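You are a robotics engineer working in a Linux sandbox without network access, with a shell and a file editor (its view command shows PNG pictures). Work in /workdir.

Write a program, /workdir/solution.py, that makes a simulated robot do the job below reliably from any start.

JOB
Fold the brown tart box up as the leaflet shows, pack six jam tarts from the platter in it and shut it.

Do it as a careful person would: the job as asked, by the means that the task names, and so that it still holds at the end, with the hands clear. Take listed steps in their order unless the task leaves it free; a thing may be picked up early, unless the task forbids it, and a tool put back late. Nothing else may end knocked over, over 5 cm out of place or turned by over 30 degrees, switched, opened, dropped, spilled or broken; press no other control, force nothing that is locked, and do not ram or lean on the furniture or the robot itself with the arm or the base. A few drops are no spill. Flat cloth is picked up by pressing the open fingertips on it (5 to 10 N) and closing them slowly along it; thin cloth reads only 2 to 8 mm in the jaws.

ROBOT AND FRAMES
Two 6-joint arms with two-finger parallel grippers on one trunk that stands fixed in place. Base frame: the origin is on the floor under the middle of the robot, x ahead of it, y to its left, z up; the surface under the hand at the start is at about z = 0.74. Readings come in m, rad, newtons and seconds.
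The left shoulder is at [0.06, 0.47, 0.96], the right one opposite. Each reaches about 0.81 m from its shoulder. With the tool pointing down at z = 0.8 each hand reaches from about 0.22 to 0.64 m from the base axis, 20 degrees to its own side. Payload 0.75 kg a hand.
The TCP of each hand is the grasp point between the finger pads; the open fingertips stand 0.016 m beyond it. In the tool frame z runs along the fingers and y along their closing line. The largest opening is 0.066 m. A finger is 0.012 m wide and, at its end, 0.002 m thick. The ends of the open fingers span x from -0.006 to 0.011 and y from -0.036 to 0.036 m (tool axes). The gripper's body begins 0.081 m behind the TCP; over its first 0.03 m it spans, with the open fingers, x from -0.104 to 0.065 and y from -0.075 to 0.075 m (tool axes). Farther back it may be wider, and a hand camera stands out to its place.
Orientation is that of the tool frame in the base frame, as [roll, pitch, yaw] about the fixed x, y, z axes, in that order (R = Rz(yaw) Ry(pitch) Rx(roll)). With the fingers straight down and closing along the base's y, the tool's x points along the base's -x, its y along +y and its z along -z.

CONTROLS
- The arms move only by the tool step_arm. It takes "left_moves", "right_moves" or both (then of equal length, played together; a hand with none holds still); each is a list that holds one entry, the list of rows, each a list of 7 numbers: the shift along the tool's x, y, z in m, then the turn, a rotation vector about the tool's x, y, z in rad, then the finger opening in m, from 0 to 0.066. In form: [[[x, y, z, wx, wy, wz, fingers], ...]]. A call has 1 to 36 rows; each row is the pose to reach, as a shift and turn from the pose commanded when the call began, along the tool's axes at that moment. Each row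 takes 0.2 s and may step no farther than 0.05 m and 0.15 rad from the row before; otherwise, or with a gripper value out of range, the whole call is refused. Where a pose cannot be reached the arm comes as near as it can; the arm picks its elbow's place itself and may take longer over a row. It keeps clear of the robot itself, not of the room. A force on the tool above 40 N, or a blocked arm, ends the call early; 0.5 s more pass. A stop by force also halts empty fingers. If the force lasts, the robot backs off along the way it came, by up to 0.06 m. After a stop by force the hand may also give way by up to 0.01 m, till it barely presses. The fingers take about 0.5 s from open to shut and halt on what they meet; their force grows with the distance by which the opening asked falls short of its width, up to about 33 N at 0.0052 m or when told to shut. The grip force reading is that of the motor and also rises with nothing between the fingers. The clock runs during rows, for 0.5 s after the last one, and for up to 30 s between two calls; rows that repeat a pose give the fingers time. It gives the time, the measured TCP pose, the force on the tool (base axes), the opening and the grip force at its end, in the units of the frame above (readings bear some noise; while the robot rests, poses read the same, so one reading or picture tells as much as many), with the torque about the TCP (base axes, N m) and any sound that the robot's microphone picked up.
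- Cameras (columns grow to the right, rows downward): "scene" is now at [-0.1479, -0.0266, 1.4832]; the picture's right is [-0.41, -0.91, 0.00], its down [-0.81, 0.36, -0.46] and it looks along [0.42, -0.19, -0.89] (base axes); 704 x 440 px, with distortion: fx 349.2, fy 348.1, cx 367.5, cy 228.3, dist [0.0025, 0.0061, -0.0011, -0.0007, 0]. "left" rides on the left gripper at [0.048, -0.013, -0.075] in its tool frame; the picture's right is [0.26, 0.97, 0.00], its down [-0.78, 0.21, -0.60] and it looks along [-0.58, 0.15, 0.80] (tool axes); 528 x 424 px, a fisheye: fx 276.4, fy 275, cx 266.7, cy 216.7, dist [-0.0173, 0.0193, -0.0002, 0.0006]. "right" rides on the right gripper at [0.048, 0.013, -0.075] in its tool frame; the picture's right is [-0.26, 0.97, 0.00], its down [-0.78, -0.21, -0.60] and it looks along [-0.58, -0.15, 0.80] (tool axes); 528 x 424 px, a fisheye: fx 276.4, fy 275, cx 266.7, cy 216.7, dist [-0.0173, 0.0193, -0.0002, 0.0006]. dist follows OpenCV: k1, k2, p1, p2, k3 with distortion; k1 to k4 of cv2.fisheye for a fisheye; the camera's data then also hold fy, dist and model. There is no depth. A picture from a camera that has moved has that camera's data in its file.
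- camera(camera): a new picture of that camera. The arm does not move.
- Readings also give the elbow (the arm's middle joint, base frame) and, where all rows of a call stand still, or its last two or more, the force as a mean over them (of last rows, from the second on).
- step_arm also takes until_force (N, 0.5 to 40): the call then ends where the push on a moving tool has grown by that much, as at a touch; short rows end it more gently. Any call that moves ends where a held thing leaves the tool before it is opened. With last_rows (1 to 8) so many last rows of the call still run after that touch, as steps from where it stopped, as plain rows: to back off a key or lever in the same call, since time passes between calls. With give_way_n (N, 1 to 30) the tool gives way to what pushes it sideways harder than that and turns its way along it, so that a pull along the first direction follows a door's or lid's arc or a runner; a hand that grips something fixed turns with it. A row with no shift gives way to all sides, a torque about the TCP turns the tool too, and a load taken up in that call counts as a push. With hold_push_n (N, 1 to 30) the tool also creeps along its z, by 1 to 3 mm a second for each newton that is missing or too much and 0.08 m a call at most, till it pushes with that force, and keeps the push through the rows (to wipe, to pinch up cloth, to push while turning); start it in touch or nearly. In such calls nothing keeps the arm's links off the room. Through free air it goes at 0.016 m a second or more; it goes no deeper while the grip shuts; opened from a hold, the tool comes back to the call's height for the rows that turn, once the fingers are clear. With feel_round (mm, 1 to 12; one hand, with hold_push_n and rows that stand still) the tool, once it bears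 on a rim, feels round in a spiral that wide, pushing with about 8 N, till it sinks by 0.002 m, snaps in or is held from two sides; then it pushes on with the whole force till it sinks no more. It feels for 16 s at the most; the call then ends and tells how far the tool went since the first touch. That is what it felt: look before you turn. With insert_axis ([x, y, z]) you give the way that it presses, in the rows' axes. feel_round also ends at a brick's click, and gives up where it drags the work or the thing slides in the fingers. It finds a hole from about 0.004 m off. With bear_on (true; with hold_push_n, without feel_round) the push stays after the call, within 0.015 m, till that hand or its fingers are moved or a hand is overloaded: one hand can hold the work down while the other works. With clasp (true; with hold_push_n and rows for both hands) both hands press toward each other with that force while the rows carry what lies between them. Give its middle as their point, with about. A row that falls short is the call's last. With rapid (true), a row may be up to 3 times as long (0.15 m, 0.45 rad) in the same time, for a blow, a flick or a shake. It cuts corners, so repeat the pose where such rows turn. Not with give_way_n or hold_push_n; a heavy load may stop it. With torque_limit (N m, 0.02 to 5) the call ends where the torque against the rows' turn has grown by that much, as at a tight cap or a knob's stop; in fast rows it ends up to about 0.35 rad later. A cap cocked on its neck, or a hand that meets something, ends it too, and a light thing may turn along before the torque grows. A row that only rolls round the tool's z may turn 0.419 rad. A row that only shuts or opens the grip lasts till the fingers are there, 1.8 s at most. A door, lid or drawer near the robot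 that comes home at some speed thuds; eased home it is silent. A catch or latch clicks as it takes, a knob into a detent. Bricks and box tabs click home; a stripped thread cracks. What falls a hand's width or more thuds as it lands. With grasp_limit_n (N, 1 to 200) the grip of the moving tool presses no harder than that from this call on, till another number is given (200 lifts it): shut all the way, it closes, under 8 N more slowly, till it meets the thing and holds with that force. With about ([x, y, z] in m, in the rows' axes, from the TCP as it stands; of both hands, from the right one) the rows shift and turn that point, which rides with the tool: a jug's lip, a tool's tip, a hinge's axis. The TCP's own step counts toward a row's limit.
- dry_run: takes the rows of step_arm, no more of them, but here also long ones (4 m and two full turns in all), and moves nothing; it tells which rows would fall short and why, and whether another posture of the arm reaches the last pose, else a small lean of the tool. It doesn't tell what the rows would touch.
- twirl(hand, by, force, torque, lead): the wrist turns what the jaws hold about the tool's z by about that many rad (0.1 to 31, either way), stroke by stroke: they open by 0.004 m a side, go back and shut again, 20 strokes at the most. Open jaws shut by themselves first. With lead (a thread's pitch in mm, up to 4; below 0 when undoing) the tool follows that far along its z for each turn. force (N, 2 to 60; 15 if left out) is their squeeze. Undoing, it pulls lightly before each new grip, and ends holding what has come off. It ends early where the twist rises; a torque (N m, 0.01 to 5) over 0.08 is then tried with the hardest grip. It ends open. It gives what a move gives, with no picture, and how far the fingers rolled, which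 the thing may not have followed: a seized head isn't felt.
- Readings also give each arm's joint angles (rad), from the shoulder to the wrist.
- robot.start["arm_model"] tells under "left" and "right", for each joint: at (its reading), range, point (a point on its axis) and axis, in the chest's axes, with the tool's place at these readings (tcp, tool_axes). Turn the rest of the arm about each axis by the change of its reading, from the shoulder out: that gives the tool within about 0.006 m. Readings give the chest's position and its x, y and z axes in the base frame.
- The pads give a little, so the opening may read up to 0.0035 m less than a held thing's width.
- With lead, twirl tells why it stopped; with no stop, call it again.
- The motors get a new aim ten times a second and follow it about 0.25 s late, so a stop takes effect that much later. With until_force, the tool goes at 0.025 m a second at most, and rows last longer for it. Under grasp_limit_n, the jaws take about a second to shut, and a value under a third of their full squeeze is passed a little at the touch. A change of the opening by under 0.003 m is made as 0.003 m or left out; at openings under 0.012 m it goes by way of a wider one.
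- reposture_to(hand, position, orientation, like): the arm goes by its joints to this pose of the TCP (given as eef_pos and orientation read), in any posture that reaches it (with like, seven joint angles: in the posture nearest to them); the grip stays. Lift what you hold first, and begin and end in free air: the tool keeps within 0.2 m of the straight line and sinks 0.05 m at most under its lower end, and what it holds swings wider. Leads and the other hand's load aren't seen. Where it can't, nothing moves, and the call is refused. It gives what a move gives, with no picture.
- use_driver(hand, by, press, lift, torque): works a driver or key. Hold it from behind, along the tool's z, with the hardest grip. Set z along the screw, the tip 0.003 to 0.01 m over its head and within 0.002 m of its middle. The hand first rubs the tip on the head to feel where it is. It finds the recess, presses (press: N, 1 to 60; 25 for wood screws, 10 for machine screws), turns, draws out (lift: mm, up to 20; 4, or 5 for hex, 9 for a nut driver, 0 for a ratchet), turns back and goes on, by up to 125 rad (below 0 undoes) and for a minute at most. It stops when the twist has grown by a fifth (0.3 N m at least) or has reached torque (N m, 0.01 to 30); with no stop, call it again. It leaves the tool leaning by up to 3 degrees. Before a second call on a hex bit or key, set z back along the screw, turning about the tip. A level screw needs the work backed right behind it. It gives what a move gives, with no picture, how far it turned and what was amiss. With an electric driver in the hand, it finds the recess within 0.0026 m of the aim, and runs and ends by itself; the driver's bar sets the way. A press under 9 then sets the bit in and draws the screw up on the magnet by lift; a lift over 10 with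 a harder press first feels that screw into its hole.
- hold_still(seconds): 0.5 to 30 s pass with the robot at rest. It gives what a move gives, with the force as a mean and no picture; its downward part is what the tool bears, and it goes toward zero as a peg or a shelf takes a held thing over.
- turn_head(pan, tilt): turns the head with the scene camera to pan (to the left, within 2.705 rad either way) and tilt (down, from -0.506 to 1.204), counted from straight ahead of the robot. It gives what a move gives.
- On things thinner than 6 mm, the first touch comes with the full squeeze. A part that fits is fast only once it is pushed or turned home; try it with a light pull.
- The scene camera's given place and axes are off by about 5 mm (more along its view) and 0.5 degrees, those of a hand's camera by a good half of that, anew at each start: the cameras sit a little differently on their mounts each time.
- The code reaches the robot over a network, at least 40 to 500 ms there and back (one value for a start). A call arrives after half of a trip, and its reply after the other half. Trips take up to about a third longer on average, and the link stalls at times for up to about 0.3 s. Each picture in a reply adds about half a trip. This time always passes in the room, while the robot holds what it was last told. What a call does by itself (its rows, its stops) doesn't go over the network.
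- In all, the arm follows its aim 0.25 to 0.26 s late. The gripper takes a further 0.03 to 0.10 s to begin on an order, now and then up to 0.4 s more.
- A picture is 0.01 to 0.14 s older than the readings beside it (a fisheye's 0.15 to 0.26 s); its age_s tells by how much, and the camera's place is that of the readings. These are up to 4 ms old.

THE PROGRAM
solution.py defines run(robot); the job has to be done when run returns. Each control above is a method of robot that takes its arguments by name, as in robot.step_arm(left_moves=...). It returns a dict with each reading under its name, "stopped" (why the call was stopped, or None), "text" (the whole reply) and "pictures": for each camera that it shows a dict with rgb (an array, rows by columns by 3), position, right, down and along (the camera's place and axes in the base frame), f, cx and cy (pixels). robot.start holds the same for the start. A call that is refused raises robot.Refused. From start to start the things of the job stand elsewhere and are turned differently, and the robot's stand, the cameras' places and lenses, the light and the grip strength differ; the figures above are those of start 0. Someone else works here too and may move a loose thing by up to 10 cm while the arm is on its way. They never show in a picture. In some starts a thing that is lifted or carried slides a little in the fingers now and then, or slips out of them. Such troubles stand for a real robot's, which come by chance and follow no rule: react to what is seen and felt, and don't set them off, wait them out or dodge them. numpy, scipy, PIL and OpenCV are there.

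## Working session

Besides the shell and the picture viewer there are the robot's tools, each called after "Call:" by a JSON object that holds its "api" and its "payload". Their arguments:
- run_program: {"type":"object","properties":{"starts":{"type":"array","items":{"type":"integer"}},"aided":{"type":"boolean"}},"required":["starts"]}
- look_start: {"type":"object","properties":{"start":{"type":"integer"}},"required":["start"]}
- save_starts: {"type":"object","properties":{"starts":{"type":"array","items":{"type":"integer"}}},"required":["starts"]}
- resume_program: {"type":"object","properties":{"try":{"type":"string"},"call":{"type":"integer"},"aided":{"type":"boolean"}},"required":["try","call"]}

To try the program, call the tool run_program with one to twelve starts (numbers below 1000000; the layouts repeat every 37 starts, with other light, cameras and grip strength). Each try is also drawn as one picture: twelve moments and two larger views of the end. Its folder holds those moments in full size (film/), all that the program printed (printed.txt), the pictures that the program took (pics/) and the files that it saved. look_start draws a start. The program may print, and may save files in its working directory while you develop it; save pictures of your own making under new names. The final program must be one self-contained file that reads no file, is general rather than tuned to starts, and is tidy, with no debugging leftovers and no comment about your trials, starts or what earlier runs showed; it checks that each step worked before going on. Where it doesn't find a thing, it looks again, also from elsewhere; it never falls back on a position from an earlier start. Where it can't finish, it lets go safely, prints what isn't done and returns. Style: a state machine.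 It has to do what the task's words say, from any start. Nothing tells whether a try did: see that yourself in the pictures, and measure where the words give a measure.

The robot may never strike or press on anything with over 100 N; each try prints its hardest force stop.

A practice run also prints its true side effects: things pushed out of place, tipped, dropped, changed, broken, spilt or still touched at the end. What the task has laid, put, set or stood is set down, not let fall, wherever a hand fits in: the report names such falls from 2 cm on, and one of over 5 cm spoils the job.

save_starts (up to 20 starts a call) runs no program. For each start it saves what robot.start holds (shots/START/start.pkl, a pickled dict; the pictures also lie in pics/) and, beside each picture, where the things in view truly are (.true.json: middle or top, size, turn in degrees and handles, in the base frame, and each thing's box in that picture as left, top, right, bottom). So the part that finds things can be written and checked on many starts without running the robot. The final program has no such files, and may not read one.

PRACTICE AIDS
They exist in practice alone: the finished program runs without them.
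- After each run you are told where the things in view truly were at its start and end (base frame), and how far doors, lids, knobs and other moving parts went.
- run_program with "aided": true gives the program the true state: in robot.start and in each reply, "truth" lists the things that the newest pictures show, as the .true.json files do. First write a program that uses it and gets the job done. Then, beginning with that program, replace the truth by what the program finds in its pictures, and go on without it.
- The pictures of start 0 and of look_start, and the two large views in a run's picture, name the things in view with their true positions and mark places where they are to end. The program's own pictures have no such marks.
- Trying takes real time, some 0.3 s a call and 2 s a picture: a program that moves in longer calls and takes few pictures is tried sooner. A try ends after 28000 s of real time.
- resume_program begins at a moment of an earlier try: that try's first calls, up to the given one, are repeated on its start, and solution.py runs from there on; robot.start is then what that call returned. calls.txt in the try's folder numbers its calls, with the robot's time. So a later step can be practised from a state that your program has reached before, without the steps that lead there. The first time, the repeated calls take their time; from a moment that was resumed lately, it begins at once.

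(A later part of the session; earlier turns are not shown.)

```bash
cd /workdir; ls; wc -l dev/*.py; cat solution.py
```

```text
dev
pics
runs
shots
solution.py
start0
   32 dev/ba.py
   83 dev/ba2.py
   29 dev/base.py
   25 dev/cam.py
   29 dev/dbg.py
   31 dev/ex.py
   55 dev/fit0.py
   26 dev/kin.py
   13 dev/lib.py
   12 dev/mont.py
   56 dev/ops.py
  125 dev/p1_geometry.py
  115 dev/p2_box.py
  317 dev/p3_vision.py
  206 dev/p4_motion.py
   97 dev/p5_room.py
  134 dev/p6_work.py
   34 dev/p7_scene.py
 1419 total
import sys;sys.path.insert(0,'/workdir/dev')
from ops import *
def run(robot):
    sc=restore(robot,'049_start3',84)
    raise_side(sc,-1);save(sc)
    for sx,sy in ((-1,-1),(-1,1),(1,1),(1,-1)):
        sweep_ear(sc,sx,sy);save(sc)
```

```bash
cd /workdir/dev; cat p1_geometry.py p2_box.py p3_vision.py
```

```text
import copy
import itertools

import cv2
import numpy as np
from scipy.ndimage import map_coordinates
from scipy.spatial import cKDTree
from scipy.spatial.transform import Rotation

# ---------------------------------------------------------------- geometry

MM = 0.001
DEG = np.pi / 180
EX, EY, EZ = np.eye(3)
TABLE_Z = 0.74


def unit(v):
    v = np.asarray(v, float)
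    return v / (np.linalg.norm(v, axis=-1, keepdims=True) + 1e-12)


def cross(a, b):
    a, b = np.asarray(a), np.asarray(b)
    return a[..., [1, 2, 0]] * b[..., [2, 0, 1]] - a[..., [2, 0, 1]] * b[..., [1, 2, 0]]


def rot(vector):
    return cv2.Rodrigues(np.asarray(vector, float))[0]


def rotvec(matrix):
    return Rotation.from_matrix(matrix).as_rotvec()


def rot_y(a):
    c, s = np.cos(a), np.sin(a)
    return np.array([[c, 0, s], [0, 1.0, 0], [-s, 0, c]])


def rot_z(a):
    c, s = np.cos(a), np.sin(a)
    return np.array([[c, -s, 0], [s, c, 0], [0, 0, 1.0]])


def wrap(angle, period=2 * np.pi):
    return (angle + period / 2) % period - period / 2


def tool_axes(along, closing):
    """Tool orientation with the fingers along one vector, closing along another."""
    z = unit(along)
    y = unit(closing - z * (z @ closing))
    return np.column_stack([cross(y, z), y, z])


DOWN = tool_axes(-EZ, EY)

# ---------------------------------------------------------------- arm kinematics

HANDS = ("left", "right")
SIDE = {"left": 1.0, "right": -1.0}
OTHER = {"left": "right", "right": "left"}
JOINT_MIN = np.array([-3.05, -1.81, 0.30, -3.05, -1.83, -3.05])
JOINT_MAX = np.array([3.05, 1.22, 3.10, 3.05, 2.19, 3.05])
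UPPER_ARM = np.array([0.0595, 0.0, 0.3])
FOREARM = 0.3
WRIST_TO_TCP = 0.1998


def shoulder(hand):
    return np.array([0.06, 0.47 * SIDE[hand], 0.96])


def chain(hand, q):
    """TCP position and axes, then a point on each joint's axis and that axis."""
    k, top = -SIDE[hand], shoulder(hand)
    r0 = rot_z(k * q[0])
    r2 = r0 @ rot_y(q[1] + q[2])
    elbow = top + r0 @ rot_y(q[1]) @ UPPER_ARM
    wrist = elbow + r2[:, 2] * FOREARM
    r3 = r2 @ rot_z(k * q[3])
    r5 = r3 @ rot_y(q[4]) @ rot_z(k * q[5])
    points = np.array([top, top, elbow, wrist, wrist, wrist])
    axes = np.array([k * EZ, r0[:, 1], r0[:, 1], k * r2[:, 2], r3[:, 1], k * r5[:, 2]])
    return wrist + r5[:, 2] * WRIST_TO_TCP, r5, points, axes


def forward(hand, q):
    return chain(hand, q)[:2]


def inverse(hand, position, axes, like=None):
    """Joint angles for a pose, with the wrist posture nearest to `like`."""
    k = -SIDE[hand]
    w = position - axes[:, 2] * WRIST_TO_TCP - shoulder(hand)
    a, crank = np.linalg.norm(UPPER_ARM), np.arctan2(UPPER_ARM[0], UPPER_ARM[2])
    bend = np.arccos(np.clip((w @ w - a * a - FOREARM ** 2) / (2 * a * FOREARM), -1, 1))
    yaw = np.arctan2(w[1], w[0])
    q1 = (np.arctan2(np.hypot(w[0], w[1]), w[2]) - crank
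          - np.arctan2(FOREARM * np.sin(bend), a + FOREARM * np.cos(bend)))
    q2 = bend + crank
    m = (rot_z(yaw) @ rot_y(q1 + q2)).T @ axes
    options = [np.array([k * yaw, q1, q2, k * np.arctan2(s * m[1, 2], s * m[0, 2]),
                         s * np.arccos(np.clip(m[2, 2], -1, 1)),
                         k * np.arctan2(s * m[2, 1], -s * m[2, 0])]) for s in (1, -1)]
    if like is None:
        return min(options, key=lambda q: abs(q[3]))
    return min((like + wrap(q - like) for q in options), key=lambda q: abs(q - like).sum())


def joint_margin(q):
    return min((q - JOINT_MIN).min(), (JOINT_MAX - q).min())


def gravity_torque(hand, q):
    """Rough torque of the links' weight about each joint."""
    _, axes, points, joint_axes = chain(hand, q)
    masses = ((0.8, (points[1] + points[2]) / 2, 2), (0.9, 0.4 * points[2] + 0.6 * points[3], 3),
              (0.9, points[3] + 0.09 * axes[:, 2], 6))
    torque = np.zeros(6)
    for mass, centre, joints in masses:
        torque[:joints] += (cross(centre - points, -9.8 * mass * EZ) * joint_axes).sum(1)[:joints]
    return torque

# ---------------------------------------------------------------- the box
# Box frame: origin in the middle of the floor panel, halfway through the card;
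# y points to the front wall, z up.  "Far" is the +x side, "near" the -x side.

HALF_CARD = 1.5 * MM
SIDE_X, EAR_Y, FRONT_Y, TOP_Y, INNER_Y = 96.5, 98.2, 101.7, 144.7, 151.5
BACK_Y, LID_Y, FLAP_Y, WING_X = -101.6, -145.0, -338.5, 91.8


class Panel:
    """A stiff piece of the blank.  The outline is in mm, as it lies flat."""

    def __init__(self, parent, pivot, axis, outline, creases):
        self.parent = parent
        self.pivot = np.array([*pivot, 0.0]) * MM
        self.axis = np.array([*axis, 0.0])
        self.outline = np.array(outline, float) * MM
        self.creases = creases          # sides of the outline that are not cut edges


def make_panels():
    def both(half):
        return half + [(-x, y) for x, y in reversed(half)]

    panels = {
        "floor": Panel(None, (0, 0), (1, 0), both([(SIDE_X, FRONT_Y), (SIDE_X, BACK_Y)]), (0, 1, 2, 3)),
        "front": Panel("floor", (0, FRONT_Y), (1, 0), both([(98.5, TOP_Y), (98.5, FRONT_Y)]), (1, 3)),
        "top": Panel("front", (0, TOP_Y), (1, 0), both([(94, INNER_Y), (94, TOP_Y)]), (1, 3)),
        "inner": Panel("top", (0, INNER_Y), (1, 0), both(
            [(37, 192.8), (39, 195.8), (67, 195.8), (69, 192.8), (91.3, 192.8), (94, INNER_Y)]), (5,)),
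        "back": Panel("floor", (0, BACK_Y), (-1, 0), both([(SIDE_X, BACK_Y), (SIDE_X, LID_Y)]), (1, 3)),
        "lid": Panel("back", (0, LID_Y), (-1, 0), both([(WING_X, LID_Y), (WING_X, FLAP_Y)]), (0, 1, 2, 3)),
        "flap": Panel("lid", (0, FLAP_Y), (-1, 0), both([(87.6, FLAP_Y), (75.6, -373.8)]), (3,)),
    }
    for name, s in (("far", 1), ("near", -1)):
        def half(parent, pivot, axis, outline, creases):
            return Panel(parent, (s * pivot[0], pivot[1]), axis, [(s * x, y) for x, y in outline], creases)

        side = name + " side"
        panels[side] = half("floor", (SIDE_X, 0), (0, -s), [
            (SIDE_X, EAR_Y), (140, EAR_Y), (140, -EAR_Y), (SIDE_X, -EAR_Y)], (0, 2, 3))
        panels[name + " front ear"] = half(side, (119, EAR_Y), (1, 0), [
            (100, EAR_Y), (100, 154.3), (128, 154.3), (138.1, 134.3), (138.1, EAR_Y)], (4,))
        panels[name + " back ear"] = half(side, (119, -EAR_Y), (-1, 0), [
            (100, -EAR_Y), (100, -149.6), (128, -149.6), (138.1, -129.4), (138.1, -EAR_Y)], (4,))
        panels[name + " wing"] = half("lid", (WING_X, -240), (0, -s), [
            (WING_X, -151), (102.4, -154.5), (111.9, -162.9), (127.3, -189), (127.3, -318.7),
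            (WING_X, -333)], (5,))
    return panels


PANELS = make_panels()
NAMES = list(PANELS)
FOLDS = NAMES[1:]
SLOTS = [np.array([(s * 35, 92.8), (s * 71.5, 92.8), (s * 71.5, 97.2), (s * 35, 97.2)]) * MM for s in (1, -1)]


def panel_poses(origin, axes, angles):
    """For each panel the (R, t) that takes its flat coordinates to the base frame."""
    poses = {"floor": (axes, origin)}
    for name in FOLDS:
        panel = PANELS[name]
        r, t = poses[panel.parent]
        turn = rot(panel.axis * angles.get(name, 0.0))
        poses[name] = (r @ turn, t + r @ (panel.pivot - turn @ panel.pivot))
    return poses


def inside(outline, points, margin=0.0):
    """Which 2-D points lie within the convex hull of an outline, by at least a margin."""
    hull = cv2.convexHull(outline.astype(np.float32))[:, 0].astype(float)
    along = unit(np.roll(hull, -1, 0) - hull)
    inward = along[:, ::-1] * [-1, 1]
    return (points @ inward.T - (hull * inward).sum(1) > margin).all(1)


def sample_cut_edges():
    """Points along all cut edges: panel, edge number, flat position and outward normal."""
    rings = [(name, p.outline, p.creases, 1) for name, p in PANELS.items()]
    rings += [("floor", slot, (), -1) for slot in SLOTS]
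    rows, edge = [], 0
    for name, outline, creases, sense in rings:
        following = np.roll(outline, -1, 0)
        sense *= np.sign((outline[:, 0] * following[:, 1] - outline[:, 1] * following[:, 0]).sum())
        for i, (a, b) in enumerate(zip(outline, following)):
            length = np.linalg.norm(b - a)
            if i in creases or length < 4.2 * MM:
                continue
            normal = sense * unit(b - a)[::-1] * [1, -1]
            count = max(1, int(length / (4 * MM)))
            rows += [(NAMES.index(name), edge, *(a + (b - a) * (k + 0.5) / count), 0, *normal, 0)
                     for k in range(count)]
            edge += 1
    rows = np.array(rows)
    return rows[:, 0].astype(int), rows[:, 1].astype(int), rows[:, 2:5], rows[:, 5:8]


EDGE_PANEL, EDGE_NUMBER, EDGE_POINT, EDGE_NORMAL = sample_cut_edges()


def first_hit(poses, eye, directions):
    """For rays from the eye: the distance to the nearest panel's face, and that panel."""
    best, which = np.full(len(directions), np.inf), np.full(len(directions), -1)
    for i, name in enumerate(NAMES):
        r, t = poses[name]
        start, d = (eye - t) @ r, directions @ r
        with np.errstate(divide="ignore", invalid="ignore"):
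            reach = (np.sign(start[2]) * HALF_CARD - start[2]) / d[:, 2]
            spot = start[:2] + d[:, :2] * reach[:, None]
            hit = (reach > 0) & (reach < best) & inside(PANELS[name].outline, spot)
            if name == "floor":
                hit &= ~inside(SLOTS[0], spot) & ~inside(SLOTS[1], spot)
        best[hit], which[hit] = reach[hit], i
    return best, which

# ---------------------------------------------------------------- pictures

class Picture:
    """One picture with its lens, and the maps that edges are looked for in."""

    def __init__(self, camera, data, joints=None, tool=None):
        self.camera, self.joints = camera, joints
        self.rgb = np.asarray(data["rgb"])
        self.focal = np.array([data["f"], data["fy"]])
        self.centre = np.array([data["cx"], data["cy"]])
        self.dist = np.asarray(data["dist"], float)
        self.fisheye = data["model"] == "fisheye"
        self.eye = np.asarray(data["position"], float)
        u, _, vt = np.linalg.svd(np.column_stack([data["right"], data["down"], data["along"]]))
        self.axes = u @ vt
        if tool is None:
            self.mount = (self.eye, self.axes)
        else:
            self.mount = (tool[1].T @ (self.eye - tool[0]), tool[1].T @ self.axes)
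        smooth = cv2.GaussianBlur(self.rgb.astype(np.float32), (0, 0), 0.7) + 6
        self.light = np.log(smooth[..., :2].mean(2))
        self.warmth = np.log(smooth[..., 0] / smooth[..., 1])
        dark = (smooth.max(2) < 0.42 * np.percentile(smooth.max(2), 85)).astype(np.uint8)
        dark = cv2.morphologyEx(dark, cv2.MORPH_OPEN, np.ones((5, 5), np.uint8))
        self.clear = 1.0 - cv2.dilate(dark, np.ones((5, 5), np.uint8))

    def project(self, points):
        c = (np.asarray(points, float) - self.eye) @ self.axes
        d = self.dist
        if self.fisheye:
            r = np.hypot(c[..., 0], c[..., 1]) + 1e-12
            angle = np.minimum(np.arctan2(r, c[..., 2]), 1.6)
            a2 = angle ** 2
            xy = c[..., :2] * (angle * (1 + a2 * (d[0] + a2 * (d[1] + a2 * (d[2] + a2 * d[3])))) / r)[..., None]
        else:
            x, y = np.moveaxis(c[..., :2] / np.maximum(c[..., 2:], 1e-3), -1, 0)
            r2 = x * x + y * y
            k = 1 + r2 * (d[0] + r2 * (d[1] + r2 * d[4]))
            xy = np.stack([x * k + 2 * d[2] * x * y + d[3] * (r2 + 2 * x * x),
                           y * k + d[2] * (r2 + 2 * y * y) + 2 * d[3] * x * y], -1)
        return xy * self.focal + self.centre

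    def rays(self, pixels):
        matrix = np.array([[self.focal[0], 0, self.centre[0]], [0, self.focal[1], self.centre[1]], [0, 0, 1]])
        undistort = cv2.fisheye.undistortPoints if self.fisheye else cv2.undistortPoints
        flat = undistort(np.asarray(pixels, float).reshape(-1, 1, 2), matrix, self.dist).reshape(-1, 2)
        return unit(np.c_[flat, np.ones(len(flat))] @ self.axes.T)

    def plan_view(self, layer, xs, ys, z):
        """A map of the picture as seen from straight above; rows follow xs, columns ys."""
        grid = np.stack([*np.meshgrid(xs, ys, indexing="ij"), np.full((len(xs), len(ys)), z)], -1)
        pixels = self.project(grid).astype(np.float32)
        return cv2.remap(layer, pixels[..., 0], pixels[..., 1], cv2.INTER_LINEAR)


def read_map(layer, pixels):
    return map_coordinates(layer, [pixels[..., 1], pixels[..., 0]], order=1, cval=0.0)


def find_flat_blank(picture):
    """Place and turn of the flat blank, by matching its outline; and how well it matches."""
    step = 4 * MM
    xs, ys = np.arange(-0.1, 1.1, step), np.arange(-1.1, 0.8, step)
    seen = picture.plan_view(picture.clear.astype(np.float32), xs, ys, TABLE_Z) > 0.99
    warmth = picture.plan_view(picture.warmth, xs, ys, TABLE_Z)
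    light = picture.plan_view(picture.light, xs, ys, TABLE_Z)
    bench = seen & ((xs > 0.25) & (xs < 0.65))[:, None] & (abs(ys + 0.15) < 0.55)
    table_warmth = np.percentile(warmth[bench], 25)
    table = seen & (warmth < table_warmth + 0.12)
    card = seen & (abs(warmth - table_warmth - 0.32) < 0.17) & (light > np.median(light[table & bench]) - 0.25)
    evidence = (card.astype(np.float32) - table)
    best, size = (-np.inf, None, None), 104
    for yaw in np.arange(-180, 180, 3) * DEG:
        shape = np.zeros((2 * size + 1, 2 * size + 1), np.uint8)
        for panel in PANELS.values():
            corners = (panel.outline @ rot_z(yaw)[:2, :2].T / step + size)[:, ::-1]
            cv2.fillPoly(shape, [np.round(corners * 8).astype(np.int32)], 1, shift=3)
        pattern = 2.0 * shape - cv2.dilate(shape, np.ones((11, 11), np.uint8))
        score = cv2.filter2D(evidence, -1, (pattern / abs(pattern).sum()).astype(np.float32),
                             borderType=cv2.BORDER_CONSTANT)
        i, j = np.unravel_index(score.argmax(), score.shape)
        if score[i, j] > best[0]:
            best = (float(score[i, j]), np.array([xs[i], ys[j]]), yaw)
    return best


# ---------------------------------------------------------------- the estimate

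SCENE = slice(0, 6)
OFFSETS = {"left": slice(6, 12), "right": slice(20, 26)}
FLEX = {"left": slice(12, 14), "right": slice(26, 28)}
MOUNT = {"left": slice(14, 20), "right": slice(28, 34)}
BOX = slice(34, 40)
ANGLE = {name: 40 + i for i, name in enumerate(FOLDS)}
STATES = 40 + len(FOLDS)
# The outline of a finger's end as the hand's camera sees it: tool x and z, in the plane of its pad.
FINGER_BESIDE_CAMERA = np.array([(19.2, -11.5), (9.3, 16.2), (-1.0, 16.3), (-2.4, 2.8)]) * MM
FINGER_ACROSS = np.array([(14.6, -1.3), (9.3, 16.2), (-1.0, 16.3), (-3.7, 4.1)]) * MM


class Estimate:
    """A Kalman filter over the cameras' and joints' errors, the box's pose and its folds."""

    def __init__(self):
        self.x = np.zeros(STATES)
        spread = np.full(STATES, 1e-4)
        spread[SCENE] = [6 * MM] * 3 + [0.6 * DEG] * 3
        for hand in HANDS:
            spread[OFFSETS[hand]] = np.array([1.5, 1, 1, 4, 2, 2]) * DEG
            spread[FLEX[hand]] = 0.05 * DEG
            self.x[FLEX[hand]] = np.array([0.01, -0.12]) * DEG
            spread[MOUNT[hand]] = [2.5 * MM] * 3 + [0.3 * DEG] * 3
        self.cov = np.diag(spread ** 2)
        self.x[BOX][2] = TABLE_Z + HALF_CARD

    # -- the arms and cameras

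    def joint_error(self, hand, q):
        error = self.x[OFFSETS[hand]].copy()
        error[1:3] += self.x[FLEX[hand]] * gravity_torque(hand, q)[1:3]
        return error

    def true_joints(self, hand, reading):
        return reading + self.joint_error(hand, reading)

    def reading_for(self, hand, q):
        return q - self.joint_error(hand, q - self.x[OFFSETS[hand]])

    def place_camera(self, picture, jitter=np.zeros(6)):
        """Sets the picture's true pose; returns how its shift and turn follow the states."""
        follow = np.zeros((6, STATES))
        eye, axes = picture.mount
        if picture.camera == "scene":
            eye, axes = eye + self.x[SCENE][:3], rot(self.x[SCENE][3:]) @ axes
            follow[:, SCENE] = np.eye(6)
        else:
            hand = picture.camera
            tcp, tool, points, joint_axes = chain(hand, self.true_joints(hand, picture.joints))
            mount = self.x[MOUNT[hand]]
            eye, axes = tcp + tool @ (eye + mount[:3]), tool @ rot(mount[3:]) @ axes
            jacobian = np.r_[cross(joint_axes, eye - points).T, joint_axes.T]
            follow[:, OFFSETS[hand]] = jacobian
            follow[:, FLEX[hand]] = (jacobian * gravity_torque(hand, picture.joints))[:, 1:3]
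            follow[:, MOUNT[hand]] = np.kron(np.eye(2), tool)
        picture.eye, picture.axes = eye + jitter[:3], rot(jitter[3:]) @ axes
        return follow

    def fit_fingers(self, picture, width):
        """Learns how a hand's camera sits from where it sees the fingertips."""
        hand, mount = picture.camera, MOUNT[picture.camera]
        found = 0
        for side, outline in ((-SIDE[hand], FINGER_BESIDE_CAMERA), (SIDE[hand], FINGER_ACROSS)):
            corners = np.insert(outline, 1, side * width / 2, axis=1)

            def seen(error):
                picture.eye, picture.axes = picture.mount[0] + error[:3], rot(error[3:]) @ picture.mount[1]
                return picture.project(corners)

            pixels = seen(self.x[mount])
            along = np.linspace(0.1, 0.9, 9)[:, None]
            points = np.concatenate([a + (b - a) * along for a, b in zip(pixels, pixels[1:])])
            normals = np.repeat(unit(np.diff(pixels, axis=0))[:, ::-1] * [1, -1], len(along), axis=0)
            normals *= np.sign(((points - (pixels[0] + pixels[3]) / 2) * normals).sum(1))[:, None]
            shift, score = np.zeros(2), 0
            for reach, step, layer, most in ((28, 1, picture.light, 0.7), (1.5, 0.15, np.exp(picture.light), 255)):
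                grid = shift + np.array(list(itertools.product(np.arange(-reach, reach + step / 2, step), repeat=2)))
                spots = points + grid[:, None]
                scores = np.clip(read_map(layer, spots + step ** 0.2 * 1.4 * normals)
                                 - read_map(layer, spots - step ** 0.2 * 1.4 * normals), 0, most).mean(1)
                shift, score = grid[scores.argmax()], score or scores.max()
            if score < 0.55:
                continue
            jacobian = np.zeros((2, STATES))
            jacobian[:, mount] = np.column_stack([(seen(self.x[mount] + 1e-5 * e) - pixels)[1:3].mean(0) / 1e-5
                                                  for e in np.eye(6)])
            gain = self.cov @ jacobian.T @ np.linalg.inv(jacobian @ self.cov @ jacobian.T + 0.7 ** 2 * np.eye(2))
            self.x += gain @ shift
            self.cov -= gain @ jacobian @ self.cov
            found += 1
        self.place_camera(picture)
        return found

    # -- the box

    @property
    def origin(self):
        return self.x[BOX][:3].copy()

    @property
    def yaw(self):
        return self.x[BOX][5]

    @property
    def axes(self):
        return rot([*self.x[BOX][3:5], 0]) @ rot_z(self.yaw)

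    def angle(self, fold):
        return self.x[ANGLE[fold]]

    def poses(self, **angles):
        return panel_poses(self.origin, self.axes, {name: self.angle(name) for name in FOLDS})

    def forget(self, index, value, spread):
        self.x[index] = value
        self.cov[index, :] = self.cov[:, index] = 0
        self.cov[index, index] = spread ** 2

    def put_box(self, xy, yaw, spread, turn_spread):
        for k, value, s in ((0, xy[0], spread), (1, xy[1], spread), (5, yaw, turn_spread)):
            self.forget(BOX.start + k, value, s)

    def loosen_box(self, shift, turn):
        for k, s in ((0, shift), (1, shift), (5, turn)):
            self.cov[BOX.start + k, BOX.start + k] += s * s

    # -- fitting the model to a picture

    def visible_edges(self, picture):
        """The model's cut-edge points that the picture should show."""
        poses = self.poses()
        turn = np.array([poses[name][0] for name in NAMES])[EDGE_PANEL]
        shift = np.array([poses[name][1] for name in NAMES])[EDGE_PANEL]
        points = np.einsum("nij,nj->ni", turn, EDGE_POINT) + shift
        outward = np.einsum("nij,nj->ni", turn, EDGE_NORMAL)
        face = turn[:, :, 2] * np.sign(((picture.eye - points) * turn[:, :, 2]).sum(1))[:, None]
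        points = points + face * HALF_CARD
        distance = np.linalg.norm(points - picture.eye, axis=1)
        pixels = picture.project(points)
        normal = unit(picture.project(points + cross(outward, face) * MM) - pixels)[:, ::-1] * [1, -1]
        scale = ((picture.project(points + outward * MM) - pixels) * normal).sum(1)
        normal *= np.sign(scale)[:, None]
        rim = ((picture.project(points - 2 * face * HALF_CARD) - pixels) * normal).sum(1)
        seen = (read_map(picture.clear, pixels) > 0.99) & (abs(scale) > 0.15 * picture.focal[0] * MM / distance)
        seen &= first_hit(poses, picture.eye, unit(points - picture.eye))[0] > distance - 2 * MM
        index = np.flatnonzero(seen)
        beyond = picture.rays(pixels[index] + normal[index] * (np.maximum(rim[index], 0) + 3)[:, None]) \
            if len(index) else np.zeros((0, 3))
        behind = first_hit(poses, picture.eye, beyond)[1]
        return dict(index=index, points=points[index], pixels=pixels[index], normal=normal[index],
                    rim=rim[index], behind=behind, distance=distance[index])

    def edge_jacobian(self, picture, edges, follow):
        """How far each edge point moves along its normal, in pixels, per state and per jitter."""
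        points, poses = edges["points"], self.poses()
        base = picture.project(points)
        slope = np.stack([((picture.project(points + 1e-5 * e) - base) * edges["normal"]).sum(1) / 1e-5
                          for e in np.eye(3)], 1)
        by_camera = -np.c_[slope, cross(points - picture.eye, slope)]
        jacobian = by_camera @ follow
        jacobian[:, BOX] = np.c_[slope, cross(points - self.origin, slope)]
        for i, name in enumerate(NAMES):
            rows = EDGE_PANEL[edges["index"]] == i
            while name != "floor":
                (r, t), panel = poses[name], PANELS[name]
                jacobian[rows, ANGLE[name]] = cross(points[rows] - t - r @ panel.pivot, slope[rows]) @ r @ panel.axis
                name = panel.parent
        return np.c_[jacobian, by_camera]

    @staticmethod
    def edge_strength(picture, edges, offsets):
        """How much the picture looks like each edge point, at offsets along its normal."""
        normal = edges["normal"][:, None]
        pixels = edges["pixels"][:, None] + normal * offsets[..., None]

        def drop(layer, before, after):
            return read_map(layer, pixels - before * normal) - read_map(layer, pixels + after * normal)

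        rim = np.clip(edges["rim"], 0, 12)[:, None, None]
        cooler = drop(picture.warmth, 1.2, 1.2 + rim)
        darker = drop(picture.light, 1.0, 1.0)
        over_table = np.where(edges["rim"][:, None] > 1.2, np.minimum(cooler, 0.8 * darker), cooler) / 0.2
        over_card = np.where(edges["rim"][:, None] > 0.8, darker, abs(darker)) / 0.3
        strength = np.where(edges["behind"][:, None] < 0, over_table, over_card)
        clear = np.minimum(read_map(picture.clear, pixels - 2 * normal), read_map(picture.clear, pixels + 2 * normal))
        return np.maximum(strength, 0) * (clear > 0.99)

    def fit(self, picture, least=0.5, rounds=8):
        """Updates the estimate from a picture that shows at least that share of the model's edges."""
        jitter_spread = np.array([0.5 * MM] * 3 + [0.15 * DEG] * 3) * (0.3 if picture.camera == "scene" else 1)
        prior_x = np.r_[self.x, np.zeros(6)]
        prior = np.zeros((STATES + 6, STATES + 6))
        prior[:STATES, :STATES], prior[STATES:, STATES:] = self.cov, np.diag(jitter_spread ** 2)
        prior_information = np.linalg.inv(prior)
        x, cov, share = prior_x.copy(), prior, 0.0
        for k in range(rounds):
            follow = self.place_camera(picture, x[STATES:])
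            edges = self.visible_edges(picture)
            if len(edges["index"]) < 12:
                break
            jacobian = self.edge_jacobian(picture, edges, follow)
            expected = np.sqrt(((jacobian @ prior) * jacobian).sum(1))
            window = np.clip(np.minimum(2.5 * expected, 60) * 0.55 ** k, 2.5, None)
            offsets = np.linspace(-1, 1, int(np.clip(4 * window.max(), 21, 161)))[None] * window[:, None]
            strength = self.edge_strength(picture, edges, offsets)
            best = (np.minimum(strength, 0.8) + 0.2 * strength - 0.3 * (offsets / window[:, None]) ** 2).argmax(1)
            rows = np.arange(len(best))
            found = (strength[rows, best] > 0.3) & (best > 0) & (best < offsets.shape[1] - 1)
            miss = offsets[rows, best]
            numbers = EDGE_NUMBER[edges["index"]]
            noise = np.hypot(0.3, 0.3 * MM * picture.focal[0] / edges["distance"])
            weight = found / noise ** 2 / np.maximum(1, np.bincount(numbers, found)[numbers] / 4)
            step = np.zeros(len(x))
            for _ in range(4):
                robust = weight / (1 + ((miss - jacobian @ step) / (0.35 * window)) ** 2) ** 2
                information = prior_information + jacobian.T @ (jacobian * robust[:, None])
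                step = np.linalg.solve(information, jacobian.T @ (robust * miss) + prior_information @ (prior_x - x))
            x, cov = x + step, np.linalg.inv(information)
            self.x = x[:STATES].copy()
            picture.matched = found & (abs(miss - jacobian @ step) < 1.5)
            picture.edges, share = edges, picture.matched.mean()
        if share < least:
            x, cov = prior_x, prior
        self.x = x[:STATES].copy()
        self.cov = (cov[:STATES, :STATES] + cov[:STATES, :STATES].T) / 2
        self.place_camera(picture, x[STATES:])
        return share
```

```bash
cd /workdir/dev; cat p4_motion.py p5_room.py
```

```text
# ---------------------------------------------------------------- moving the arms

OPEN = 0.066
TIP = 0.016                                 # the fingertips beyond the TCP
SAG = np.array([0, 0.145, 0.13, 0.65, 0.5, 0]) * DEG            # per N m of weight
GIVE = np.array([0.6, 0.145, 0.13, 0.65, 0.5, 2.5]) * DEG       # per N m of load
PLAY = np.array([0.3, 0.22, 0.28, 0.13, 0.12, 0.28]) * DEG      # half the dead band of friction
PLAY_BY_LOAD = np.array([0, 0.065, 0.05, 0, 0, 0]) * DEG
MOST_ROWS = 36


class Trouble(Exception):
    """A step didn't work."""


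def follow(hand, q, poses):
    """The joints for poses in a row, from a posture on; None where one is out of reach."""
    result = []
    for position, axes in poses:
        q = inverse(hand, position, axes, q)
        if joint_margin(q) < 0:
            return None
        result.append(q)
    return result


def line(start, end, step=0.03, turn=0.1):
    """Poses along a straight line between two poses, without the first."""
    (p0, r0), (p1, r1) = start, end
    spin = rotvec(r0.T @ r1)
    count = max(1, int(np.ceil(max(np.linalg.norm(p1 - p0) / step, np.linalg.norm(spin) / turn) - 1e-6)))
    return [(p0 + (p1 - p0) * k / count, r0 @ rot(spin * k / count)) for k in range(1, count + 1)]


def swing(hand, start, end):
    """Joints along a straight line between two postures, without the first."""
    poses = [forward(hand, start + (end - start) * t) for t in np.linspace(0, 1, 13)]
    pace = max(max(np.linalg.norm(b[0] - a[0]) / 0.042, np.linalg.norm(rotvec(a[1].T @ b[1])) / 0.13)
               for a, b in zip(poses, poses[1:]))
    count = max(1, int(np.ceil(max(12 * pace, abs(end - start).max() / 0.2))))
    return [start + (end - start) * k / count for k in range(1, count + 1)]


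class Arm:
    """What is known of one arm: readings, the pose it aims at, and the command that gets it there."""

    def __init__(self, hand, estimate, reply):
        self.hand, self.estimate = hand, estimate
        self.read(reply)
        self.grip = OPEN
        self.slack = np.zeros(6)        # where the joints stand in their dead bands
        self.bias = np.zeros(6)         # what the model of sag and friction misses here
        self.aim = self.joints.copy()
        self.command = self.joints - SAG * gravity_torque(hand, self.joints)

    def read(self, reply):
        hand = self.hand
        self.tool_reading = (np.array(reply[hand + "_eef_pos"]),
                             Rotation.from_euler("xyz", reply[hand + "_orientation"]).as_matrix())
        rough = np.delete(reply[hand + "_joint angles"], 2)
        fine = inverse(hand, *self.tool_reading, rough)
        self.joints = fine if abs(fine - rough).max() < 0.005 else rough
        self.force = np.array(reply.get(hand + "_mean force", reply[hand + "_ft_force"]))
        self.torque = np.array(reply[hand + "_torque"])
        self.width = reply[hand + "_grip_width"]
        self.squeeze = reply[hand + "_gripper_force"]

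    @property
    def true_joints(self):
        return self.estimate.true_joints(self.hand, self.joints)

    @property
    def pose(self):
        """Where the TCP truly is."""
        return forward(self.hand, self.true_joints)

    @property
    def aimed_joints(self):
        return self.estimate.true_joints(self.hand, self.aim)

    @property
    def aimed_pose(self):
        return forward(self.hand, self.aimed_joints)

    def restart(self):
        """After a stop the robot takes the place it has got to as its command."""
        self.aim, self.slack = self.joints.copy(), np.zeros(6)
        self.command = self.joints - SAG * gravity_torque(self.hand, self.joints) + self.bias

    def commands(self, path):
        """Commands, with sag and friction made up for, for a list of (true joints, opening, push)."""
        result, last = [], self.command
        for q, grip, push in path:
            aim = self.estimate.reading_for(self.hand, q)
            load = gravity_torque(self.hand, aim)
            band = PLAY + PLAY_BY_LOAD * abs(load)
            if push:
                self.slack *= 0.7
            else:
                self.slack = np.clip(self.slack + 8 * (aim - self.aim), -band, band)
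            self.bias *= np.exp(-abs(aim - self.aim).max() / 0.8)
            self.aim, self.grip = aim, self.grip if grip is None else float(np.clip(grip, 0, OPEN))
            tcp, tool, points, joint_axes = chain(self.hand, q)
            effort = -push * cross(joint_axes, tcp + TIP * tool[:, 2] - points)[:, 2]
            command = aim - SAG * load + GIVE * effort + self.slack + self.bias
            (p0, r0), (p1, r1) = forward(self.hand, last), forward(self.hand, command)
            count = int(max(np.linalg.norm(p1 - p0) / 0.046, np.linalg.norm(rotvec(r0.T @ r1)) / 0.14)) + 1
            result += [(last + (command - last) * k / count, self.grip) for k in range(1, count + 1)]
            last = command
        return result

    def correct(self):
        """Learns from how far the joints are off their aims; only for an arm that touches nothing."""
        error = self.aim - self.joints
        band = PLAY + PLAY_BY_LOAD * abs(gravity_torque(self.hand, self.aim))
        off = abs(error) > np.array([0.05, 0.05, 0.07, 0.15, 0.12, 0.25]) * DEG
        onward = self.slack * np.sign(error) > 0.8 * band
        self.bias = np.clip(self.bias + off * error * np.where(onward, 1.0, 0.5), -1.5 * DEG, 1.5 * DEG)
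        self.slack = np.where(off, np.sign(error) * band, self.slack)

    def rows(self, commands):
        position, axes = forward(self.hand, self.command)
        result = []
        for q, grip in commands:
            p, r = forward(self.hand, q)
            result.append([*map(float, axes.T @ (p - position)), *map(float, rotvec(axes.T @ r)), grip])
        self.command = commands[-1][0]
        return [result]


class Rig:
    """The robot: both arms, the cameras and the estimate that they feed."""

    def __init__(self, robot):
        self.robot = robot
        self.estimate = Estimate()
        self.arms = {hand: Arm(hand, self.estimate, robot.start) for hand in HANDS}
        self.heard = ""

    def take(self, reply):
        for arm in self.arms.values():
            arm.read(reply)
        self.reply = reply
        self.heard += reply["text"]
        return reply

    def play(self, paths, rest=0, **options):
        """Plays paths of one or both hands together.  Returns why the robot stopped, if it did."""
        paths = {hand: self.arms[hand].commands(path + path[-1:] * rest) for hand, path in paths.items()}
        length = max(len(path) for path in paths.values())
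        paths = {hand: path + path[-1:] * (length - len(path)) for hand, path in paths.items()}
        first = 0
        while first < length:
            count = self.rows_that_fit(paths, first, length)
            moves = {hand + "_moves": self.arms[hand].rows(path[first:first + count])
                     for hand, path in paths.items()}
            reply = self.take(self.robot.step_arm(**moves, **options))
            if reply["stopped"] or "out of reach" in reply["text"]:
                for hand in paths:
                    self.arms[hand].restart()
                return reply["stopped"] or "out of reach"
            first += count
        return None

    @staticmethod
    def rows_that_fit(paths, first, length):
        count = min(MOST_ROWS, length - first)
        for hand, path in paths.items():
            start = forward(hand, path[first][0])[1]
            for k in range(count):
                if np.linalg.norm(rotvec(start.T @ forward(hand, path[first + k][0])[1])) > 2.5:
                    count = k
                    break
        return count

    def settle(self, hand, within=0.8 * MM, tries=4):
        """Brings a free hand to its aim."""
        arm = self.arms[hand]
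        for _ in range(tries):
            if np.linalg.norm(arm.pose[0] - arm.aimed_pose[0]) < within:
                return
            arm.correct()
            if self.play({hand: [(arm.aimed_joints, None, 0)]}, rest=1):
                return

    def reposture(self, hand, q):
        """Goes to a posture by the joints, which also makes the command known exactly."""
        arm = self.arms[hand]
        arm.bias[:] = 0
        command = arm.commands([(q, None, 0)])[-1][0]
        position, axes = forward(hand, command)
        self.take(self.robot.reposture_to(
            hand=hand, position=position.tolist(), like=np.insert(command, 2, 0).tolist(),
            orientation=Rotation.from_matrix(axes).as_euler("xyz").tolist()))
        arm.command = command

    def picture(self, camera):
        data = self.robot.camera(camera=camera)["pictures"][camera]
        if camera == "scene":
            picture = Picture(camera, data)
        else:
            arm = self.arms[camera]
            picture = Picture(camera, data, arm.joints, arm.tool_reading)
        self.estimate.place_camera(picture)
        return picture

# ---------------------------------------------------------------- keeping clear

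def lattice(low, high, spacing=25):
    """Points (m) over the faces of a block that is given in mm."""
    ticks = [np.linspace(a, b, int(abs(b - a) / spacing) + 2) for a, b in zip(low, high)]
    points = np.array(list(itertools.product(*ticks)))
    return points[((points == low) | (points == high)).any(1)] * MM


HAND_BODY = np.vstack([lattice((-21, -76, -99), (28, 76, -76)), lattice((-40, -28, -135), (10, 28, -99), 40),
                       lattice((-115, -22, -135), (-62, 22, -95)), lattice((42, -23, -92), (63, 23, -71), 50),
                       lattice((-25, -30, -215), (25, 30, -160), 60)])
FINGER = np.array([(x0 + (x1 - x0) * t, y0 + (y1 - y0) * t, 16.2 - 68.2 * t) for t in np.linspace(0, 1, 5)
                   for x0, x1 in ((-1, -29), (9.3, 26)) for y0, y1 in ((0, 4), (3, 26))]) * MM
TIP_CENTRE = np.array([4.15, 0, 16.2]) * MM
LINK_RADIUS = 0.035


def hand_points(position, axes, width):
    finger = FINGER + [0, width / 2, 0]
    return position + np.vstack([finger, finger * [1, -1, 1], HAND_BODY]) @ axes.T


def arm_points(hand, q, width):
    """Points over the hand and along the links, and how thick the arm is at each."""
    position, axes, joints, _ = chain(hand, q)
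    links = np.vstack([np.linspace(joints[1], joints[2], 5)[2:], np.linspace(joints[2], joints[3], 8)])
    points = np.vstack([hand_points(position, axes, width), links])
    return points, LINK_RADIUS * (np.arange(len(points)) >= len(points) - len(links))


class Block:
    """An obstacle."""

    def __init__(self, centre, axes, half):
        self.centre, self.axes, self.half = np.asarray(centre, float), axes, np.asarray(half, float)

    def distance(self, points):
        beyond = abs((points - self.centre) @ self.axes) - self.half
        return np.linalg.norm(np.maximum(beyond, 0), axis=-1) + np.minimum(beyond.max(-1), 0)


TABLE = Block((0, 0, TABLE_Z - 0.5), np.eye(3), (2, 2, 0.5))
SHOULDER_PLATE = Block((-0.115, 0, 0.832), np.eye(3), (0.3, 0.65, 0.013))


def box_blocks(poses):
    blocks = []
    for name, (r, t) in poses.items():
        low, high = PANELS[name].outline.min(0), PANELS[name].outline.max(0)
        blocks.append(Block(t + r @ [*(low + high) / 2, 0], r, [*(high - low) / 2, HALF_CARD]))
    return blocks


def clearance(hand, postures, width, blocks, other=None):
    """For each posture, how near the arm comes to the blocks and to the points of the other arm."""
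    arms = [arm_points(hand, q, width) for q in postures]
    points, thick = np.array([a[0] for a in arms]), arms[0][1]
    gaps = np.min([block.distance(points) for block in blocks], axis=0)
    if other is not None:
        apart, nearest = cKDTree(other[0]).query(points)
        gaps = np.minimum(gaps, apart - other[1][nearest] - 0.012)
    return (gaps - thick).min(1)


def wrist_postures(q):
    """A posture and the one with the wrist flipped that has the same pose."""
    return [q, np.r_[q[:3], wrap(q[3] + np.pi), -q[4], wrap(q[5] + np.pi)]]


def find_route(hand, start, goal, width, blocks, other):
    """A free way between two postures: direct, or drawn back or raised at the ends, or by way of a rest pose."""
    def lead_outs(q):
        position, axes = forward(hand, q)
        ways = [[]]
        for shift in (-0.05 * axes[:, 2], 0.07 * EZ, 0.07 * EZ - 0.05 * axes[:, 2], 0.16 * EZ,
                      0.14 * EZ - 0.08 * unit((position - shoulder(hand)) * [1, 1, 0])):
            way = follow(hand, q, line((position, axes), (position + shift, axes), 0.04))
            if way is not None and abs(np.diff([q] + way, axis=0)).max() < 0.5:
                ways.append(way)
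        return ways

    ends = clearance(hand, [start, goal], width, blocks, other)
    high = [inverse(hand, np.array([x, SIDE[hand] * y, 1.06]), DOWN) for x, y in ((0.33, 0.4), (0.3, 0.2))]
    routes = []
    for out, back, via in itertools.product(lead_outs(start), lead_outs(goal), [None] + high):
        a, b = ([start] + out)[-1], ([goal] + back)[-1]
        stops = [a, b] if via is None else [a, np.r_[via[:3], (a[3] + b[3]) / 2, via[4], (a[5] + b[5]) / 2], b]
        length = len(out) + len(back) + 9 * abs(np.diff(stops, axis=0)).max(1).sum()
        routes.append((length, out, stops, ([goal] + back)[-2::-1] if back else []))
    for _, out, stops, back in sorted(routes, key=lambda route: route[0]):
        route = out + [q for a, b in zip(stops, stops[1:]) for q in swing(hand, a, b)] + back
        steps = np.arange(len(route))
        needed = np.minimum(0.03, np.minimum(ends[0] + 0.004 * steps, ends[1] + 0.004 * steps[::-1]) - 0.002)
        if (clearance(hand, route, width, blocks, other) > needed).all():
            return route
    raise Trouble(f"the {hand} hand finds no free way")
```

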